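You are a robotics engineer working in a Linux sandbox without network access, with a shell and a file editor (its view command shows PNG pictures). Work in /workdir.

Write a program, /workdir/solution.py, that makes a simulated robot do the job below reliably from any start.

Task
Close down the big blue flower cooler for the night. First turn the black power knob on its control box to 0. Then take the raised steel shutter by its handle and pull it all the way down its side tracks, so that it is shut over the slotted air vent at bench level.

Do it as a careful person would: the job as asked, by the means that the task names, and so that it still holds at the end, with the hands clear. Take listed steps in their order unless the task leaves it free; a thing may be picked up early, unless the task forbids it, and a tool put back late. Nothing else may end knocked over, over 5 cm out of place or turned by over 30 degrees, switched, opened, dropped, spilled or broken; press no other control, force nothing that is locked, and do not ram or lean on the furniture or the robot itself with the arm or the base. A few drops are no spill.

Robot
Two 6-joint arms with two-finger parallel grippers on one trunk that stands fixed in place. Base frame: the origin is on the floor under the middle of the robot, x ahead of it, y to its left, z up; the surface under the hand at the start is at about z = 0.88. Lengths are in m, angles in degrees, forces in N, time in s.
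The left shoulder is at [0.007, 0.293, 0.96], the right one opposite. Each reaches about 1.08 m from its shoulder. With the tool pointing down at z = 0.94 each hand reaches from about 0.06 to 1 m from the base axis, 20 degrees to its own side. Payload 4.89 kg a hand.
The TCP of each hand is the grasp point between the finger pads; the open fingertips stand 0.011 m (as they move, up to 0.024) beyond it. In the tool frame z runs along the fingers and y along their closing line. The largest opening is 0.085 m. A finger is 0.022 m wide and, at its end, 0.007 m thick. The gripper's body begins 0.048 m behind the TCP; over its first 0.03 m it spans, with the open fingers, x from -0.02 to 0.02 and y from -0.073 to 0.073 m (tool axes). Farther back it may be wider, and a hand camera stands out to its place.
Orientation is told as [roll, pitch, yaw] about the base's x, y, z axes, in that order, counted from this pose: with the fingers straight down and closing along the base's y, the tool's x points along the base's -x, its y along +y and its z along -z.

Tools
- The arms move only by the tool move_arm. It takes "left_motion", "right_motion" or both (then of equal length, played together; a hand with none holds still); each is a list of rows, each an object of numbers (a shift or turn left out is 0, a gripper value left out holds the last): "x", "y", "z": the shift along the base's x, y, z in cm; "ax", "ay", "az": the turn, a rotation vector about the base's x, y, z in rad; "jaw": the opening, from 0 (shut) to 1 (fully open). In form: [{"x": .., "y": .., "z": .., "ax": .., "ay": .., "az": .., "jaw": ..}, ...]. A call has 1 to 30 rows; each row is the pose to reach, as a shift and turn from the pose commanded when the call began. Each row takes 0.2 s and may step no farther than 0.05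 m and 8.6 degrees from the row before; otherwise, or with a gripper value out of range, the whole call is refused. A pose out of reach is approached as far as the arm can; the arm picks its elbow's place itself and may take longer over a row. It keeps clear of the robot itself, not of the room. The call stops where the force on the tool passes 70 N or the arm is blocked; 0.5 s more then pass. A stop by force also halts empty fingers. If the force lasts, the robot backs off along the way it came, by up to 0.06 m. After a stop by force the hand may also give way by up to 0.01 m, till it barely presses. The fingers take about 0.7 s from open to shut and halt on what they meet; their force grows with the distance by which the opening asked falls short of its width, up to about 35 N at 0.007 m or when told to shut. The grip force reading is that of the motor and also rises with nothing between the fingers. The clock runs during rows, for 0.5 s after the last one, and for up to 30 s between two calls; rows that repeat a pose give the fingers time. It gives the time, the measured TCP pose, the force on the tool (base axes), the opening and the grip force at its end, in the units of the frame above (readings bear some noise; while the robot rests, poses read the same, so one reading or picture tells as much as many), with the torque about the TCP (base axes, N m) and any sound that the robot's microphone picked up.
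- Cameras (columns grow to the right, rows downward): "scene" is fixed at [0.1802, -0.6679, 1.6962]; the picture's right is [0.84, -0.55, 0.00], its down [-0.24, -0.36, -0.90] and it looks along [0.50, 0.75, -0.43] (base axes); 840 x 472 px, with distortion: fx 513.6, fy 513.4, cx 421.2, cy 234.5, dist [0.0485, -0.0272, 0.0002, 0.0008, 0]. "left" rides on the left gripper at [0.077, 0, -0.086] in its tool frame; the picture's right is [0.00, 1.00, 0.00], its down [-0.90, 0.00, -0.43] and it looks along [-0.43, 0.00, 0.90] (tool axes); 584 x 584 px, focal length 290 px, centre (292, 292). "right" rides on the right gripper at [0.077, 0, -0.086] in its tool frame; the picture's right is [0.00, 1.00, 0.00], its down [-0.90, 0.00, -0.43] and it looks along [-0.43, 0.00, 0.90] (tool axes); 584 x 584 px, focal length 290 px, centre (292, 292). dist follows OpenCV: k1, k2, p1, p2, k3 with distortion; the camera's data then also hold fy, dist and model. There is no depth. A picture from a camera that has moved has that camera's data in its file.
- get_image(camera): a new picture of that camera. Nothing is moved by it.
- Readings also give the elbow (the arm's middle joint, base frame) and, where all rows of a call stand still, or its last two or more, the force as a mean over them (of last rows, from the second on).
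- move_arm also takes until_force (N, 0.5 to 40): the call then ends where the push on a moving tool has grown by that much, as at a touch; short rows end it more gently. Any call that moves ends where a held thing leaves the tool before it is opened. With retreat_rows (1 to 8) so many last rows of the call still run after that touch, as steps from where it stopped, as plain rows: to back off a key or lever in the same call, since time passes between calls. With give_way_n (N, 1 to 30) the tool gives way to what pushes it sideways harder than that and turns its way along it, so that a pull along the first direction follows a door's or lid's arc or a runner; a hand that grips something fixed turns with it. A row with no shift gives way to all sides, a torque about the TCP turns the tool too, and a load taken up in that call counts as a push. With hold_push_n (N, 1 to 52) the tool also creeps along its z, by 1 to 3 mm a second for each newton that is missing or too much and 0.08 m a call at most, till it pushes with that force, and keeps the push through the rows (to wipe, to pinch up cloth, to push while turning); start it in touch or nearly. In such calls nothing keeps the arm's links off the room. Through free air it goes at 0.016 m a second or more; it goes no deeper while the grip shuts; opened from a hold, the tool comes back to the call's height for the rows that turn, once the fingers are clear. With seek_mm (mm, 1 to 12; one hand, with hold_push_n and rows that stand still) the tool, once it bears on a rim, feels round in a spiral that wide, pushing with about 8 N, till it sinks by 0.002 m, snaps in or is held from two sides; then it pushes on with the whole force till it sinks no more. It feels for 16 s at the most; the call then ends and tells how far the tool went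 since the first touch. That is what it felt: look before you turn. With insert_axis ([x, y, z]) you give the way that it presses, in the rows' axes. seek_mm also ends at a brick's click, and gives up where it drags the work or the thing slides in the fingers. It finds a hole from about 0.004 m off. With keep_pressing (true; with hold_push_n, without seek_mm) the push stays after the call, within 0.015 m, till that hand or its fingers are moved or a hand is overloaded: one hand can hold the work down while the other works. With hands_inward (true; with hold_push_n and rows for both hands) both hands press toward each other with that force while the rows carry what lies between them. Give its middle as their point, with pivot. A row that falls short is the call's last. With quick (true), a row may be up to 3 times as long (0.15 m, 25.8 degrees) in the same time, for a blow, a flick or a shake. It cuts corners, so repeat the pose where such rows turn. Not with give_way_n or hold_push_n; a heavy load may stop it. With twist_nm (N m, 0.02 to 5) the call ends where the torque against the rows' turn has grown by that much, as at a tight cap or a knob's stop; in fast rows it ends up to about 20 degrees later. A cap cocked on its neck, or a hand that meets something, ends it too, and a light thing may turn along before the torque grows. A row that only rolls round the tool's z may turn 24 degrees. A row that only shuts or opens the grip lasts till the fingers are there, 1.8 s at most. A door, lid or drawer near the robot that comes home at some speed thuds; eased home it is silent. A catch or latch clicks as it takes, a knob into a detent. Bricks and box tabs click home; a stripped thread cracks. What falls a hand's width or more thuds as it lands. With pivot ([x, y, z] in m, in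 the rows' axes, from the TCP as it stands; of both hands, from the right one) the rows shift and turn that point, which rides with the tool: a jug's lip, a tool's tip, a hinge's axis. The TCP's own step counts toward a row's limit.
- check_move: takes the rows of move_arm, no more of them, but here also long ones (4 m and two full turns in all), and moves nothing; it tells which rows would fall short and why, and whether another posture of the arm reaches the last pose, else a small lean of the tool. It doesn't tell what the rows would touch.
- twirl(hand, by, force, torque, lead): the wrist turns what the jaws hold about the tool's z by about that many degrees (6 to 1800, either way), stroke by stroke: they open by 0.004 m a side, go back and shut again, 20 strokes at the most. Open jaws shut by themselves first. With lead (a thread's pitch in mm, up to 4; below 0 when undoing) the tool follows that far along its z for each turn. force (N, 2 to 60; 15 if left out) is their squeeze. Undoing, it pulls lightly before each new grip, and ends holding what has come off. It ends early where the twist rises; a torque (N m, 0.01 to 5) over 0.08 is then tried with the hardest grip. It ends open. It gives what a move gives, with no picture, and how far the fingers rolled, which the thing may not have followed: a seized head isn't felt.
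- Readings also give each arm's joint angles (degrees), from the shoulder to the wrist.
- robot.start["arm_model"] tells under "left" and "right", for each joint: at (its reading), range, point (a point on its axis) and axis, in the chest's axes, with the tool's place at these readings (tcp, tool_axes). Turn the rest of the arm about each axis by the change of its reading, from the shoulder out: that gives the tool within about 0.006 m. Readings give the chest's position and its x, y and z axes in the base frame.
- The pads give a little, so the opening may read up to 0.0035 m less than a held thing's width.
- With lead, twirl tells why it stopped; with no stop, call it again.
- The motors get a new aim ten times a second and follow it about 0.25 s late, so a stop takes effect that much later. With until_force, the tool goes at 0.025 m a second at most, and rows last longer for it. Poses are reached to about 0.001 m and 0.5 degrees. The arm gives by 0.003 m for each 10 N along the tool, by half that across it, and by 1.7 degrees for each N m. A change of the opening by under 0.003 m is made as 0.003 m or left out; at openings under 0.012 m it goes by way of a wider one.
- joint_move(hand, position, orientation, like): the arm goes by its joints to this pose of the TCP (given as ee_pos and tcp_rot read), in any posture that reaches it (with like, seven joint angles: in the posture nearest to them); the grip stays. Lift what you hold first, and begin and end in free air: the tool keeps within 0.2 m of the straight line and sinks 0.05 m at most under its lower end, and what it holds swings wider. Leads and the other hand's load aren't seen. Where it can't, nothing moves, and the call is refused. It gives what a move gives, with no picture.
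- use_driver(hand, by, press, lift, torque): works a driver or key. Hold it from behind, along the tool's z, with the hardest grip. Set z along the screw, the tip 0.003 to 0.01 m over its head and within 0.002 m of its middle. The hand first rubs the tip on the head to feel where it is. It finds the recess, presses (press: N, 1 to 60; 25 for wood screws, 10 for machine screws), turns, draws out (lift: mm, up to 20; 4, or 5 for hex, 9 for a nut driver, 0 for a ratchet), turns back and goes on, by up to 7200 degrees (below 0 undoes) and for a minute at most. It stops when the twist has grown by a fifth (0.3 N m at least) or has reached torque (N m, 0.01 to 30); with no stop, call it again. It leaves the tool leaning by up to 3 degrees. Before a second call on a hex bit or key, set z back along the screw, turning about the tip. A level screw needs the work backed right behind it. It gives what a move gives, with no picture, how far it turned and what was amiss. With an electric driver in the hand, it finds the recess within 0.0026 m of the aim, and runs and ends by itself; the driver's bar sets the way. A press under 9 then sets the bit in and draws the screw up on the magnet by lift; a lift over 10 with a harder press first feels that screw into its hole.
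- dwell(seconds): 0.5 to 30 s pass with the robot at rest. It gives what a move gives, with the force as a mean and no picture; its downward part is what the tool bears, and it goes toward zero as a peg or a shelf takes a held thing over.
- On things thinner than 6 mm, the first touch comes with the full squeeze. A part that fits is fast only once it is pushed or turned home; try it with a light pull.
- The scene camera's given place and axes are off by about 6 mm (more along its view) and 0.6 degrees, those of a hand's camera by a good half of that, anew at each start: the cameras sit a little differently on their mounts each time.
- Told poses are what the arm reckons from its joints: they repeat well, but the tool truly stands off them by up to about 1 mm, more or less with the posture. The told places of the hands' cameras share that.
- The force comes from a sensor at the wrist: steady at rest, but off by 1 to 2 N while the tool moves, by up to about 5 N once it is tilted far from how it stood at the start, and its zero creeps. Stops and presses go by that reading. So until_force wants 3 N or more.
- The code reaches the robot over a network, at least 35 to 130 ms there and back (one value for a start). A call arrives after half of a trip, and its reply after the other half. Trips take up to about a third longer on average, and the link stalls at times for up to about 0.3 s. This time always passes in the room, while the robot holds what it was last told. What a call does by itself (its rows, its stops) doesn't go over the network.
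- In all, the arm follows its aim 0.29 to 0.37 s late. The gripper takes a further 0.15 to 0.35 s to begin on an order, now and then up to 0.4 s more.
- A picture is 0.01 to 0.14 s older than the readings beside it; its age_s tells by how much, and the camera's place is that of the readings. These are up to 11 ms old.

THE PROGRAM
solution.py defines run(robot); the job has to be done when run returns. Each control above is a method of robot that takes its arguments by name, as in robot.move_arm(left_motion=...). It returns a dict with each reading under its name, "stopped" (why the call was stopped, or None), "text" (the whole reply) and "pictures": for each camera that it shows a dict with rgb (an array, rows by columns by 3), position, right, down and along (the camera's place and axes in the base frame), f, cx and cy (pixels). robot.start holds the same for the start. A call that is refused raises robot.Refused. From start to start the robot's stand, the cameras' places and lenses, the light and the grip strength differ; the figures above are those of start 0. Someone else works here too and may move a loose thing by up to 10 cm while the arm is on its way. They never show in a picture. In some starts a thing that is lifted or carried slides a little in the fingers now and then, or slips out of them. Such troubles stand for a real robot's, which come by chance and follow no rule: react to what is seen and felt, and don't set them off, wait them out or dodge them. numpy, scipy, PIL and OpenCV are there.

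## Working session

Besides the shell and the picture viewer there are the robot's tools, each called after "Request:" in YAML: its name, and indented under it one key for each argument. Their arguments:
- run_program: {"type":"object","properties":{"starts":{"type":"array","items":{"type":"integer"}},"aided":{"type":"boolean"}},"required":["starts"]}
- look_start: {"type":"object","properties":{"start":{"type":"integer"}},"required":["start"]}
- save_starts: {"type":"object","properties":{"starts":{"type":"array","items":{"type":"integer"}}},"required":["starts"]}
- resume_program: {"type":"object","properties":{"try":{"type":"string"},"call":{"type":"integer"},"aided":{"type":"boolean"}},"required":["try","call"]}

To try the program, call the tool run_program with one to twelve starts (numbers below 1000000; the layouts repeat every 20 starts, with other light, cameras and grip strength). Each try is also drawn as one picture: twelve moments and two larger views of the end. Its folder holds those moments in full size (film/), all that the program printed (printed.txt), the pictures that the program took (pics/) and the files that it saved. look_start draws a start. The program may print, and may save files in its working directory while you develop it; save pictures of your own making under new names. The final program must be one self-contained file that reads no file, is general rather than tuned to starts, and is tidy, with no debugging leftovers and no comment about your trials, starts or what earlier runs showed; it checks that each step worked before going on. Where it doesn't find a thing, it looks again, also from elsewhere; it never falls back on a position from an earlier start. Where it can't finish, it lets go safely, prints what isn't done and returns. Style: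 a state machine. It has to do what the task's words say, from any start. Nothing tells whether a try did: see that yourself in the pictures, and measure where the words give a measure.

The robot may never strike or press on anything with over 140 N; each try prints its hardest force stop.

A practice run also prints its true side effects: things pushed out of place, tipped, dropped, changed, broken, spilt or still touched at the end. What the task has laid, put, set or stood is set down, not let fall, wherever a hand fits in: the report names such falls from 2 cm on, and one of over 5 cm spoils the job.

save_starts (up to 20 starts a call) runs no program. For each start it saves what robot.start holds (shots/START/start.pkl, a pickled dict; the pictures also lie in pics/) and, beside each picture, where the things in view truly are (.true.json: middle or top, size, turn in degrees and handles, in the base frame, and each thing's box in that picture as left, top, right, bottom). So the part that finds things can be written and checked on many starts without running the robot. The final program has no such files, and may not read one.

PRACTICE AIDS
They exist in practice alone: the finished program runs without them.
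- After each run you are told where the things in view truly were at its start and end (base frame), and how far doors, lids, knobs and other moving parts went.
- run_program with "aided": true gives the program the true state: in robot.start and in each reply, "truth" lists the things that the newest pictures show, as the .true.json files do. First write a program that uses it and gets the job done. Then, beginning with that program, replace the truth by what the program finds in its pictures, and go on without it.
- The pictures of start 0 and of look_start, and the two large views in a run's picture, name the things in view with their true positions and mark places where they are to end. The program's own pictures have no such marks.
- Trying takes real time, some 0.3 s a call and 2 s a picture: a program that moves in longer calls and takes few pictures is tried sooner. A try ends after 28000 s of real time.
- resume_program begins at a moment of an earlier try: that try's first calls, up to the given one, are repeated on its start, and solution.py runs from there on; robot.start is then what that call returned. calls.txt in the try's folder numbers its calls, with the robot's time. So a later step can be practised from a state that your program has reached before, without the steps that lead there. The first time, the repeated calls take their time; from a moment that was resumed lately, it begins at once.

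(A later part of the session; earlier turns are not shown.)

```bash
cd /workdir && ls runs | tail -15 && ls runs/008_start1223 && wc -l solution.py && cat solution.py
```

```text
007_start10
007_start11
007_start9
008_start1021
008_start112
008_start1122
008_start1223
008_start213
008_start314
008_start415
008_start516
008_start617
008_start718
008_start819
008_start920
calls.txt
film
film.png
pics
printed.txt
solution.py
683 solution.py
"""Close down the flower cooler: power knob to 0, then the shutter down over the vent.

The left hand turns the knob and the right hand pulls the shutter. Each hand first
calibrates its camera on the print of the control box, then measures its target,
acts under a force or torque limit, and checks the result in a new picture.

Lengths are in m and angles in degrees. Angles on the cooler's face are counted
clockwise from straight up, as the robot sees them.
"""
from dataclasses import dataclass, replace
from enum import Enum, auto
from itertools import combinations

import cv2
import numpy as np
from scipy import ndimage
from scipy.optimize import least_squares
from scipy.spatial.transform import Rotation

# The robot and its bench.
AHEAD = np.array([1.0, 0.0, 0.0])
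UP = np.array([0.0, 0.0, 1.0])
BENCH_Z = 0.88
TOOL_DOWN = Rotation.from_euler("y", 180, degrees=True)
CAMERA_IN_TOOL = np.array([0.077, 0.0, -0.086])
SIGHT_TILT = 17.0           # a line of sight this far off the tool's z clears the fingers
FINGER_ROW = 325            # the fingers show in a hand picture from this row on
FINGERTIP = 0.024           # how far shut fingertips stand beyond the TCP
MAX_ROWS = 30

# Places to look from: TCP positions when seeking the knob, base y when seeking the handle.
KNOB_LOOKOUTS = [(0.49, 0.18, 1.45), (0.49, 0.28, 1.45), (0.49, 0.28, 1.56), (0.51, 0.16, 1.56),
                 (0.52, 0.12, 1.42), (0.53, 0.14, 1.30), (0.52, 0.26, 1.30)]
HANDLE_LOOKOUTS = [-0.15, -0.27, -0.03, 0.07]
LEFT_WAITING_PLACE = (0.49, 0.28, 1.62)

# Views of a target that has been found: (distance, dip, roll) and (distance, dip).
CALIBRATION_POSES = [(0.20, SIGHT_TILT, 0), (0.20, 0, 50), (0.26, 38, 0), (0.20, 0, -50)]
HANDLE_POSES = [(0.26, 55), (0.22, 38), (0.20, 20)]
RIGHT_SWING = 25.0          # the right hand sees the control box from its own side

# Handling.
STAND_OFF = 0.06            # a grasp begins and ends this far back along the tool
GRASP_JAW = 0.4
TOUCH_FORCE = 6.0
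GRIP_WIDTHS = (0.005, 0.020)
KNOB_SIZES = (0.030, 0.060)
KNOB_PANEL_GAP = 0.010      # keeps the fingertips off the knob's skirt
KNOB_TORQUE = 0.35
KNOB_EASING = 10.0          # the turn is slow within this angle of the 0
KNOB_TOLERANCE = 7.0
HANDLE_DIP = 25.0           # keeps the wrist above the bench with the shutter down
HANDLE_BEYOND_TCP = 0.010   # keeps the fingertips off the shutter
LOWEST_TCP_Z = BENCH_Z + 0.10
PULL_FORCE = 9.0
SHUT_GAP = 0.0025           # a shut shutter leaves no more than a seam
MAX_SETBACKS = 4


class Setback(Exception):
    """A step did not work out."""


def turn(axis, angle):
    return Rotation.from_rotvec(np.radians(angle) * np.asarray(axis, float))


def wrap(angle):
    return (angle + 180.0) % 360.0 - 180.0


def tool_facing(yaw, dip, roll=0.0):
    """The tool pointing `dip` below level toward `yaw`, rolled clockwise about its z."""
    return turn(UP, yaw) * turn((0, 1, 0), dip - 90) * TOOL_DOWN * turn(UP, roll)


# ---------------------------------------------------------------- geometry

@dataclass(frozen=True)
class Face:
    """An upright plane on the cooler, with coordinates (right, up) from its origin."""
    origin: np.ndarray
    yaw: float = 0.0

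    @property
    def inward(self):
        return turn(UP, self.yaw).apply(AHEAD)

    @property
    def right(self):
        return np.cross(self.inward, UP)

    def point(self, u, v):
        return self.origin + np.multiply.outer(u, self.right) + np.multiply.outer(v, UP)

    def at(self, origin):
        return replace(self, origin=np.asarray(origin, float))

    def at_height(self, z):
        return self.at([*self.origin[:2], z])

    def meet(self, start, rays):
        """Where rays from `start` meet the plane."""
        reach = (self.origin - start) @ self.inward / (rays @ self.inward)
        return start + rays * reach[..., None]


@dataclass(frozen=True)
class View:
    """A hand camera's picture and pose."""
    rgb: np.ndarray
    position: np.ndarray
    axes: np.ndarray
    focal: float
    centre: np.ndarray

    @classmethod
    def of(cls, picture):
        axes = np.column_stack([picture["right"], picture["down"], picture["along"]])
        return cls(np.asarray(picture["rgb"], np.uint8), np.asarray(picture["position"], float),
                   Rotation.from_matrix(axes).as_matrix(), picture["f"],
                   np.array([picture["cx"], picture["cy"]]) - 0.5)

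    def mounted(self, mount):
        """The view with its camera shifted by mount[:3] and turned by mount[3:] (own axes)."""
        return replace(self, position=self.position + self.axes @ mount[:3],
                       axes=self.axes @ Rotation.from_rotvec(mount[3:]).as_matrix())

    def project(self, points):
        local = (points - self.position) @ self.axes
        return local[..., :2] / np.maximum(local[..., 2:], 1e-6) * self.focal + self.centre

    def rays(self, pixels):
        flat = (pixels - self.centre) / self.focal
        rays = np.concatenate([flat, np.ones_like(flat[..., :1])], -1) @ self.axes.T
        return rays / np.linalg.norm(rays, axis=-1, keepdims=True)


class Patch:
    """An upright, true-to-scale picture of a face, centred on the face's origin."""

    def __init__(self, view, face, half_width, half_height, step):
        self.face, self.step = face, step
        self.u = np.arange(-round(half_width / step), round(half_width / step) + 1) * step
        self.v = -np.arange(-round(half_height / step), round(half_height / step) + 1) * step
        pixels = view.project(face.point(*np.meshgrid(self.u, self.v))).astype(np.float32)
        self.rgb = cv2.remap(view.rgb, pixels, None, cv2.INTER_CUBIC, borderMode=cv2.BORDER_REPLICATE)
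        self.grey = cv2.cvtColor(self.rgb, cv2.COLOR_RGB2GRAY)
        self.seen = np.all((pixels >= 0) & (pixels < (view.rgb.shape[1] - 1, FINGER_ROW)), -1)

    def px(self, length):
        return max(1, round(length / self.step))

    def place(self, column, row):
        return self.u[0] + column * self.step, self.v[0] - row * self.step

    def point(self, column, row):
        return self.face.point(*self.place(column, row))

    def slope(self, axis):
        """Relative change of brightness per mm, down (axis 0) or across (axis 1)."""
        order = (1, 0) if axis == 0 else (0, 1)
        return ndimage.gaussian_filter(np.log(self.grey + 20.0), 1.0, order) * 0.001 / self.step

    def mean(self, values, height, width):
        return ndimage.uniform_filter(values, (self.px(height) | 1, self.px(width) | 1))


# ---------------------------------------------------------------- vision

def disc(diameter):
    return cv2.getStructuringElement(cv2.MORPH_ELLIPSE, (diameter | 1, diameter | 1))


def is_blue(rgb):
    red, blue = rgb[..., 0].astype(float), rgb[..., 2].astype(float)
    return (blue - red) / (blue + red + 20.0) > 0.12


def blobs(mask):
    labels, count = ndimage.label(mask)
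    return (labels == index for index in range(1, count + 1))


def centroid(blob):
    return np.array(ndimage.center_of_mass(blob))[::-1]


def darkness(grey, span):
    """How much darker each pixel is than what lies within `span` pixels around it (0 to 1)."""
    grey = cv2.GaussianBlur(grey, (0, 0), 0.8)
    return 1.0 - grey / np.maximum(cv2.morphologyEx(grey, cv2.MORPH_CLOSE, disc(span)), 1.0)


def spot_knob(view):
    """The biggest round black spot on a pale panel, as (ray, angular size), or None."""
    rgb = view.rgb[:FINGER_ROW]
    dark = darkness(cv2.cvtColor(rgb, cv2.COLOR_RGB2GRAY), 61)
    black = ndimage.binary_fill_holes(ndimage.binary_opening(dark > 0.5, disc(3)))
    best = None
    for blob in blobs(ndimage.binary_opening(ndimage.binary_closing(black, disc(5)), disc(9))):
        area = blob.sum()
        _, radius = cv2.minEnclosingCircle(np.argwhere(blob).astype(np.float32))
        if area < 0.45 * np.pi * radius ** 2 or (best is not None and area <= best.sum()):
            continue
        reach = ndimage.distance_transform_edt(~blob)
        ring = (reach > 2) & (reach < 7)
        if np.mean(is_blue(rgb[ring])) < 0.5 and np.mean(dark[ring] < 0.4) > 0.7:
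            best = blob
    if best is None:
        return None
    ray = view.rays(centroid(best))
    slant = ray @ view.axes[:, 2]
    return ray, 2 * np.sqrt(best.sum() / np.pi) / view.focal * slant


def triangulate_knob(sightings):
    """The point on which two sightings (position, ray, angular size) of a knob agree, or None."""
    for (a, ray_a, size_a), (b, ray_b, size_b) in combinations(sightings, 2):
        if np.linalg.norm(np.cross(ray_a, ray_b)) < 0.12:
            continue
        reach = np.linalg.lstsq(np.column_stack([ray_a, -ray_b]), b - a, rcond=None)[0]
        end_a, end_b = a + reach[0] * ray_a, b + reach[1] * ray_b
        sizes = reach * (size_a, size_b)
        if np.linalg.norm(end_a - end_b) < 0.01 and np.all((sizes > KNOB_SIZES[0]) & (sizes < KNOB_SIZES[1])):
            return (end_a + end_b) / 2
    return None


def match_print(views, face):
    """For each view but the first: its index, and matching pixels in the first view and in it."""
    sift = cv2.SIFT_create(contrastThreshold=0.02)
    features = []
    for view in views:
        patch = Patch(view, face, 0.20, 0.08, 0.0006)
        grey = cv2.normalize(patch.grey, None, 0, 255, cv2.NORM_MINMAX)
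        keys, descriptors = sift.detectAndCompute(grey, patch.seen.astype(np.uint8))
        if len(keys) < 20:
            raise Setback("the print on the control box can't be seen")
        features.append((patch.point(*np.array([key.pt for key in keys]).T), descriptors))
    matches = []
    points_0, descriptors_0 = features[0]
    for index, (points, descriptors) in enumerate(features[1:], 1):
        pairs = [(first.queryIdx, first.trainIdx)
                 for first, second in cv2.BFMatcher().knnMatch(descriptors_0, descriptors, k=2)
                 if first.distance < 0.75 * second.distance
                 and np.linalg.norm(points_0[first.queryIdx] - points[first.trainIdx]) < 0.04]
        if len(pairs) < 12:
            raise Setback("the pictures of the control box don't match")
        here, there = np.array(pairs).T
        pixels_0, pixels = views[0].project(points_0[here]), views[index].project(points[there])
        _, flat = cv2.findHomography(pixels_0, pixels, cv2.RANSAC, 1.5)
        if flat is None or flat.sum() < 12:
            raise Setback("the pictures of the control box don't match")
        flat = flat.ravel() > 0
        matches.append((index, pixels_0[flat], pixels[flat]))
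    return matches


def calibrate(views, face):
    """Fit the camera's mount error and the panel's plane to several views of the panel's print.

    Returns the mount error and the plane, with its origin in the middle of the print.
    """
    matches = match_print(views, face)

    def panel(x):
        return Face(face.origin + x[6] * face.inward, face.yaw + np.degrees(x[7]))

    def print_points(x, pixels):
        first = views[0].mounted(x[:6])
        return panel(x).meet(first.position, first.rays(pixels))

    def residuals(x):
        misses = [(views[index].mounted(x[:6]).project(print_points(x, pixels_0)) - pixels).ravel()
                  for index, pixels_0, pixels in matches]
        return np.concatenate(misses + [x[:3] / 0.008, x[3:6] / 0.014])

    fit = least_squares(residuals, np.zeros(8), loss="soft_l1", f_scale=0.5, x_scale=0.01)
    if np.median(np.abs(fit.fun)) > 0.8 or np.linalg.norm(fit.x[:3]) > 0.025:
        raise Setback("the camera calibration doesn't fit")
    points = print_points(fit.x, np.vstack([pixels_0 for _, pixels_0, _ in matches]))
    return fit.x[:6], panel(fit.x).at(points.mean(0))


def read_knob(view, face):
    """The knob's axis on the panel, its skirt's radius and its pointer's angle, from a view along the axis."""
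    patch = Patch(view, face, 0.045, 0.045, 0.0003)
    u, v = np.meshgrid(patch.u, patch.v)
    right, up = patch.slope(1), -patch.slope(0)
    strength = np.hypot(right, up) + 0.05

    # The skirt is the circle on which the picture most evenly brightens outward.
    distance = np.hypot(u, v) + 1e-9
    best = (0.0, None, None)
    for radius in np.arange(KNOB_SIZES[0] / 2, KNOB_SIZES[1] / 2, patch.step):
        ring = np.exp(-((distance - radius) / patch.step) ** 2)
        ring /= ring.sum() * distance
        score = cv2.filter2D(right / strength, -1, ring * u) + cv2.filter2D(up / strength, -1, ring * v)
        score[distance > 0.015] = 0
        if score.max() > best[0]:
            best = (score.max(), np.unravel_index(np.argmax(score), score.shape), radius)
    quality, middle, radius = best
    if quality < 0.35:
        raise Setback("the knob's outline can't be made out")

    # A white stripe marks the pointing end of the bar; the bar's long edges give the exact angle.
    angles = np.arange(-180, 180, 2)
    reach = np.linspace(0.6, 0.9, 8)[:, None] * radius / patch.step
    around = ndimage.map_coordinates(patch.grey + 10.0, [middle[0] - reach * np.cos(np.radians(angles)),
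                                                         middle[1] + reach * np.sin(np.radians(angles))])
    around = ndimage.gaussian_filter1d(around.mean(0), 2, mode="wrap")
    stripe = angles[np.argmax(around)]
    inside = np.hypot(u - u[middle], v - v[middle]) < 0.85 * radius
    edge = np.degrees(np.angle(np.sum((up + 1j * right)[inside] ** 2))) / 2 + 90
    correction = wrap(2 * (edge - stripe)) / 2
    if around.max() < 1.5 * np.median(around) or abs(correction) > 15:
        raise Setback("the knob's pointer can't be made out")
    return face.point(u[middle], v[middle]), radius, wrap(stripe + correction)


def read_zero_mark(view, face, radius, pointer):
    """The angle of the 0 beside the knob at the face's origin; the other mark is a thin stroke."""
    patch = Patch(view, face, 0.05, 0.05, 0.0004)
    u, v = np.meshgrid(patch.u, patch.v)
    off_bar = np.abs(u * np.cos(np.radians(pointer)) - v * np.sin(np.radians(pointer)))
    dial = (np.hypot(u, v) > radius + 0.001) & (np.hypot(u, v) < radius + 0.014) & (off_bar > 0.010)
    ink = darkness(patch.grey, patch.px(0.005)) * dial
    marks = []
    for blob in blobs(ink > max(0.5 * ink.max(), 0.1)):
        height, width = (np.ptp(np.argwhere(blob), axis=0) + 1) * patch.step
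        if 0.006 < height < 0.012 and 0.004 < width < 0.009:
            marks.append(np.degrees(np.arctan2(*patch.place(*centroid(blob)))))
    if len(marks) != 1:
        raise Setback("the 0 beside the knob can't be read")
    return marks[0]


def spot_handle(view, face, half_width):
    """A short level bar with plain steel on both sides, as a point on the face, or None."""
    patch = Patch(view, face, half_width + 0.15, 0.20, 0.001)
< truncated lines 365-367 >
...lip(0))
    steel = patch.seen & ~is_blue(cv2.blur(patch.rgb, (5, 5)))
    beside = patch.px(0.11)
    score = bar - 1.5 * np.maximum(np.roll(busy, beside, 1), np.roll(busy, -beside, 1))
    score[patch.mean(steel.astype(float), 0.014, 0.32) < 0.9] = 0
    score[face.origin[2] + patch.v < BENCH_Z + 0.03] = 0
    score[:, np.abs(patch.u) > half_width] = 0
    row, column = np.unravel_index(np.argmax(score), score.shape)
    if score[row, column] < 0.025:
        return None
    span = np.arange(column - patch.px(0.09), column + patch.px(0.09) + 1)
    edges = np.sqrt(patch.mean(down ** 2, 0.014, 0.005).clip(0))[row, span]
    on_bar = span[edges > 0.4 * np.percentile(edges, 90)]
    return patch.point(np.mean(np.percentile(on_bar, (10, 90))), row)


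def locate_bar(views, face):
    """The axis of a level round bar near the face's origin, from views at several heights."""
    normals, offsets = [], []
    for view in views:
        # The bar is a band of sharp shading that, unlike the shutter's edge, doesn't run on to the sides.
        patch = Patch(view, face, 0.12, 0.04, 0.0005)
        slope = patch.slope(0)
        on_bar = np.abs(slope[:, np.abs(patch.u) < 0.025].mean(1))
        beside = ndimage.maximum_filter1d(np.abs(slope[:, np.abs(patch.u) > 0.08].mean(1)), 5)
        band = ndimage.gaussian_filter1d(np.tanh((on_bar - beside).clip(0) / 0.05), patch.px(0.005))
        if band.max() < 0.25:
            raise Setback("the handle's bar can't be made out")
        middle = face.point(0.0, patch.v[np.argmax(band)])
        normal = np.cross(middle - view.position, face.right)
        normal /= np.linalg.norm(normal)
        normals.append((normal @ face.inward, normal[2]))
        offsets.append(normal @ (middle - face.origin))
    depth, height = np.linalg.lstsq(normals, offsets, rcond=None)[0]
    if np.abs(np.dot(normals, (depth, height)) - offsets).max() > 0.002 or abs(depth) > 0.05:
        raise Setback("the views of the handle don't agree")
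    return face.origin + depth * face.inward + height * UP


def vent_gap(view, face):
    """How tall a strip of slats or black sill shows at bench level, below the face's origin."""
    patch = Patch(view, face.at_height(BENCH_Z + 0.03), 0.12, 0.05, 0.001)
    if not patch.seen.all():
        raise Setback("the vent is not in view")
    slats = np.abs(patch.mean(patch.slope(1), 0.005, 0)).mean(1) > 0.03
    brightness = np.median(patch.grey, 1)
    sill = brightness < 0.3 * np.median(brightness)
    return np.count_nonzero(slats | sill) * patch.step


# ---------------------------------------------------------------- motion

class Hand:
    """One arm with its gripper and camera."""

    def __init__(self, robot, side):
        self.robot, self.side = robot, side
        self.reply = robot.start
        self.home = self.aim = self.pose
        self.mount = np.zeros(6)
        self.at_work = False

    def reading(self, name):
        return self.reply[f"{self.side}_{name}"]

    @property
    def pose(self):
        rotation = Rotation.from_euler("xyz", self.reading("tcp_rot"), degrees=True)
        return np.array(self.reading("ee_pos"), float), rotation * TOOL_DOWN

    @property
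    def holding(self):
        return GRIP_WIDTHS[0] < self.reading("gripper_width") < GRIP_WIDTHS[1]

    @property
    def ready_pose(self):
        """A pose ahead of home from which the hand passes freely to and from its work."""
        return self.home[0] + 0.15 * AHEAD, tool_facing(0, 35)

    def is_at(self, position, rotation):
        here, turned = self.pose
        return np.linalg.norm(here - position) < 0.002 and (turned * rotation.inv()).magnitude() < np.radians(1.5)

    def send(self, rows, aim, **limits):
        """Play rows that end at the pose `aim`, and keep track of the commanded pose."""
        self.reply = self.robot.move_arm(**{f"{self.side}_motion": rows}, **limits)
        self.aim = self.pose if self.reply["stopped"] else aim
        return self.reply["stopped"]

    def glide(self, position, rotation, step=0.03, angle=7.0, **limits):
        """Go straight toward a pose and come to rest. Returns why it was stopped, or None."""
        while True:
            shift = np.asarray(position) - self.aim[0]
            spin = (rotation * self.aim[1].inv()).as_rotvec()
            count = int(max(np.linalg.norm(shift) / step, np.degrees(np.linalg.norm(spin)) / angle)) + 1
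            shares = np.minimum(np.arange(1, count + 3) / count, 1.0)[:MAX_ROWS]
            rows = [dict(zip(("x", "y", "z", "ax", "ay", "az"), (share * np.r_[100 * shift, spin]).tolist()))
                    for share in shares]
            aim = (self.aim[0] + shares[-1] * shift, Rotation.from_rotvec(shares[-1] * spin) * self.aim[1])
            stopped = self.send(rows, aim, **limits)
            if stopped or shares[-1] == 1.0:
                return stopped

    def go(self, position, rotation, **options):
        """Go through free air to a pose, and check that it was reached."""
        for _ in range(2):
            stopped = self.glide(position, rotation, **options)
            if stopped:
                raise Setback(f"the {self.side} hand met something: {stopped}")
            if self.is_at(position, rotation):
                return
            self.aim = self.pose
        raise Setback(f"the {self.side} hand can't reach {np.round(position, 3)}")

    def jaw(self, opening):
        self.send([{"jaw": opening}] * 3, self.aim)

    def picture(self):
        return View.of(self.robot.get_image(camera=self.side)["pictures"][self.side])

    def look(self, face, distance, dip=SIGHT_TILT, roll=0.0, swing=0.0):
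        """Picture the face's origin from a distance; by default, squarely from in front."""
        rotation = tool_facing(face.yaw + swing, dip, roll)
        sight = turn((0, 1, 0), -SIGHT_TILT).apply(UP)
        self.go(face.origin - rotation.apply(distance * sight + CAMERA_IN_TOOL), rotation)
        return self.picture().mounted(self.mount)

    def calibrate(self, face, further, swing=0.0):
        """Calibrate the camera on the control box; returns the plane of its panel."""
        self.mount = np.zeros(6)
        views = [self.look(face, distance + further, dip, roll, swing) for distance, dip, roll in CALIBRATION_POSES]
        self.mount, panel = calibrate(views, face)
        return panel

    def grasp(self, position, rotation, name):
        """Come in along the tool, feeling for contact, and close on a bar."""
        self.go(position - STAND_OFF * rotation.apply(UP), rotation)
        self.jaw(GRASP_JAW)
        self.at_work = True
        self.go(position, rotation, step=0.003, until_force=TOUCH_FORCE)
        self.jaw(0.0)
        if not self.holding:
            raise Setback(f"the fingers did not close on the {name}")

    def release(self):
        """Let go, draw straight back and open fully."""
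        if self.at_work:
            self.jaw(GRASP_JAW)
            if self.reading("gripper_width") < GRIP_WIDTHS[1]:
                raise Setback(f"the {self.side} hand doesn't open")
            position, rotation = self.aim = self.pose
            self.go(position - STAND_OFF * rotation.apply(UP), rotation, step=0.004, until_force=2 * TOUCH_FORCE)
            self.at_work = False
            self.jaw(1.0)


# ---------------------------------------------------------------- the job

class State(Enum):
    FIND_KNOB = auto()
    MEASURE_KNOB = auto()
    TURN_KNOB = auto()
    CHECK_KNOB = auto()
    CHANGE_HANDS = auto()
    FIND_HANDLE = auto()
    PULL_SHUTTER = auto()
    CHECK_SHUTTER = auto()
    WITHDRAW = auto()
    END = auto()


class Job:
    """The state machine. Each state's method returns the next state or raises Setback."""

    RETRY_FROM = {
        State.FIND_KNOB: State.FIND_KNOB,
        State.MEASURE_KNOB: State.FIND_KNOB,
        State.TURN_KNOB: State.MEASURE_KNOB,
        State.CHECK_KNOB: State.MEASURE_KNOB,
        State.CHANGE_HANDS: State.CHANGE_HANDS,
        State.FIND_HANDLE: State.FIND_HANDLE,
        State.PULL_SHUTTER: State.FIND_HANDLE,
        State.CHECK_SHUTTER: State.FIND_HANDLE,
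        State.WITHDRAW: State.WITHDRAW,
    }

    def __init__(self, robot):
        self.robot = robot
        self.left, self.right = Hand(robot, "left"), Hand(robot, "right")
        self.not_done = {"knob": "the power knob is not confirmed at 0",
                         "shutter": "the shutter is not confirmed shut",
                         "hands": "the hands are not back at rest"}
        self.setbacks = 0
        self.panel = self.knob = self.handle = None
        self.pointer = self.zero = None

    def run(self):
        state = State.FIND_KNOB
        while state is not State.END:
            try:
                # Every state begins with empty hands, whatever became of the one before.
                self.left.release()
                self.right.release()
                state = getattr(self, state.name.lower())()
            except (Setback, self.robot.Refused) as setback:
                print(f"{state.name}: {setback}")
                state = self.after_setback(state)
        if self.not_done:
            print("NOT DONE: " + "; ".join(self.not_done.values()))
        else:
            print("Done: the knob is at 0, the shutter is shut and the hands are clear.")

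    def after_setback(self, state):
        self.setbacks += 1
        if self.setbacks <= MAX_SETBACKS:
            return self.RETRY_FROM[state]
        self.setbacks = 0
        return State.END if state is State.WITHDRAW else State.WITHDRAW

    def finish(self, part):
        del self.not_done[part]
        self.setbacks = 0

    @property
    def further(self):
        """Extra viewing distance, so that each new attempt looks from elsewhere."""
        return 0.010 * self.setbacks

    def find_knob(self):
        sightings = []
        for lookout in KNOB_LOOKOUTS:
            self.left.go(lookout + self.further * UP, tool_facing(0, 25))
            view = self.left.picture()
            spot = spot_knob(view)
            if spot is not None:
                sightings.append((view.position, *spot))
            rough = triangulate_knob(sightings)
            if rough is not None:
                self.panel = self.left.calibrate(Face(rough), self.further)
                self.knob = self.panel.at(self.panel.meet(rough, self.panel.inward))
                return State.MEASURE_KNOB
        raise Setback("no knob in sight")

    def look_at_knob(self):
        """Bring the camera onto the knob's axis and update the knob's place and pointer."""
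        for _ in range(3):
            view = self.left.look(self.knob, 0.17 + self.further)
            axis, radius, self.pointer = read_knob(view, self.knob)
            miss = np.linalg.norm(axis - self.knob.origin)
            self.knob = self.knob.at(axis)
            if miss < 0.004:
                return view, radius
        raise Setback("the knob's place doesn't settle")

    def measure_knob(self):
        view, radius = self.look_at_knob()
        if self.zero is None:
            self.zero = read_zero_mark(view, self.knob, radius, self.pointer)
        return State.TURN_KNOB

    def turn_knob(self):
        """Grip the bar and turn it toward the 0, easing into the end stop there."""
        position = self.knob.origin - (KNOB_PANEL_GAP + FINGERTIP) * self.knob.inward
        sweep = wrap(self.zero - self.pointer)
        near = abs(sweep) <= KNOB_EASING
        # A knob that is nearly there is turned on, away from the top of the dial, to find its stop.
        easing = KNOB_EASING * np.sign(self.zero if near else sweep)

        def turn_by(angle, pace):
            rotation = tool_facing(self.knob.yaw, 0, self.pointer + angle)
            return self.left.glide(position, rotation, angle=pace, twist_nm=KNOB_TORQUE)

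        self.left.grasp(position, tool_facing(self.knob.yaw, 0, self.pointer), "knob")
        stopped = None if near else turn_by(sweep - easing, 4.0)
        stopped = stopped or turn_by(sweep + easing, 1.0)
        if not (stopped and self.left.holding):
            raise Setback("the knob's end stop was not felt")
        return State.CHECK_KNOB

    def check_knob(self):
        self.look_at_knob()
        if abs(wrap(self.pointer - self.zero)) > KNOB_TOLERANCE:
            raise Setback("the knob doesn't point to 0")
        self.finish("knob")
        return State.CHANGE_HANDS

    def change_hands(self):
        """Move the left hand out of the way and calibrate the right hand's camera."""
        self.left.go(LEFT_WAITING_PLACE, tool_facing(0, 35))
        self.right.go(*self.right.ready_pose)
        panel = self.right.calibrate(self.panel.at(self.panel.point(0.05, 0.0)), self.further, RIGHT_SWING)
        if abs((panel.origin - self.panel.origin) @ self.panel.inward) > 0.005:
            raise Setback("the two cameras disagree about the control box")
        return State.FIND_HANDLE

    def find_handle(self):
        for y in HANDLE_LOOKOUTS:
            area = self.panel.at(self.panel.meet(np.array([0.0, y, BENCH_Z + 0.2]), AHEAD))
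            rough = spot_handle(self.right.look(area, 0.32 + self.further, 38), area, 0.16)
            if rough is not None:
                area = area.at(rough)
                views = [self.right.look(area, distance + self.further, dip) for distance, dip in HANDLE_POSES]
                self.handle = area.at(locate_bar(views, area))
                return State.PULL_SHUTTER
        raise Setback("no shutter handle in sight")

    def pull_shutter(self):
        """Grip the handle and pull it down until a second pull moves it no further."""
        rotation = tool_facing(self.handle.yaw, HANDLE_DIP, 90)
        grip = self.handle.origin - HANDLE_BEYOND_TCP * rotation.apply(UP)
        self.right.grasp(grip, rotation, "handle")
        for _ in range(4):
            before = self.right.pose[0][2]
            stopped = self.right.glide([*grip[:2], LOWEST_TCP_Z], rotation, step=0.002, until_force=PULL_FORCE)
            if not self.right.holding:
                raise Setback("the handle slipped from the fingers")
            if not stopped:
                raise Setback("the shutter's end stop was not felt")
            if before - self.right.pose[0][2] < 0.002:
                return State.CHECK_SHUTTER
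        raise Setback("the shutter doesn't come to a firm stop")

    def check_shutter(self):
        vent = self.handle.at_height(BENCH_Z + 0.10)
        if vent_gap(self.right.look(vent, 0.29 + self.further, 26), vent) > SHUT_GAP:
            raise Setback("the vent still shows below the shutter")
        self.finish("shutter")
        return State.WITHDRAW

    def withdraw(self):
        for hand in (self.right, self.left):
            if not hand.is_at(*hand.home):
                hand.go(*hand.ready_pose)
                hand.go(*hand.home)
        self.finish("hands")
        return State.END


def run(robot):
    Job(robot).run()
```

View /workdir/runs/008_start1223/film.png

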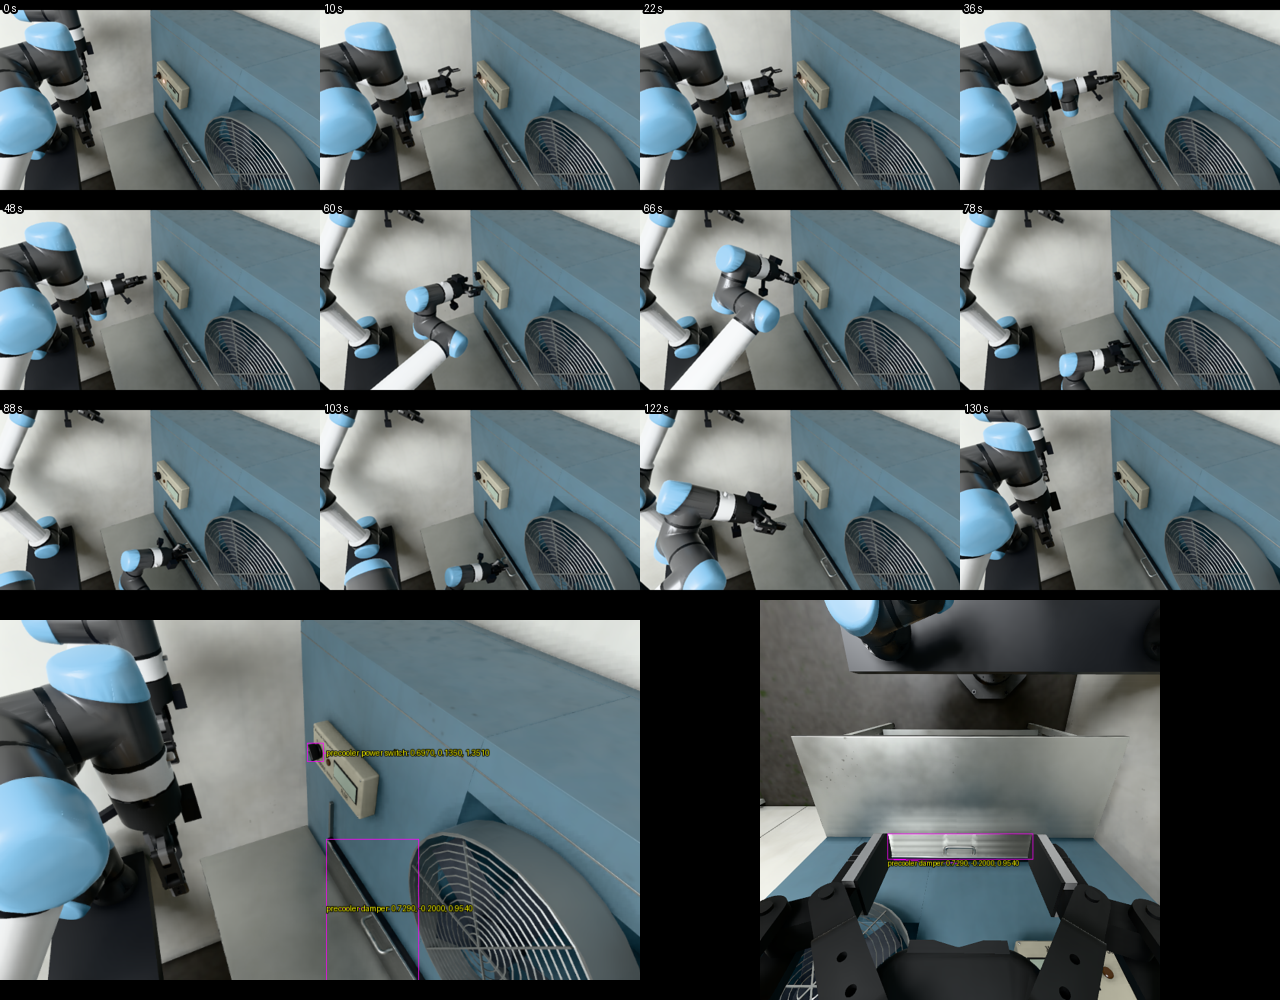

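```bash
cd /workdir && for d in runs/008_*; do cmp -s solution.py $d/solution.py && s=same || s=DIFFERENT; echo "$d $s: $(head -c 300 $d/printed.txt | tr '\n' ' ')"; done
```

```text
runs/008_start1021 same: Done: the knob is at 0, the shutter is shut and the hands are clear. 
runs/008_start112 same: Done: the knob is at 0, the shutter is shut and the hands are clear. 
runs/008_start1122 same: Done: the knob is at 0, the shutter is shut and the hands are clear. 
runs/008_start1223 same: Done: the knob is at 0, the shutter is shut and the hands are clear. 
runs/008_start213 same: Done: the knob is at 0, the shutter is shut and the hands are clear. 
runs/008_start314 same: Done: the knob is at 0, the shutter is shut and the hands are clear. 
runs/008_start415 same: Done: the knob is at 0, the shutter is shut and the hands are clear. 
runs/008_start516 same: Done: the knob is at 0, the shutter is shut and the hands are clear. 
runs/008_start617 same: Done: the knob is at 0, the shutter is shut and the hands are clear. 
runs/008_start718 same: Done: the knob is at 0, the shutter is shut and the hands are clear. 
runs/008_start819 same: Done: the knob is at 0, the shutter is shut and the hands are clear. 
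runs/008_start920 same: Done: the knob is at 0, the shutter is shut and the hands are clear. 
```

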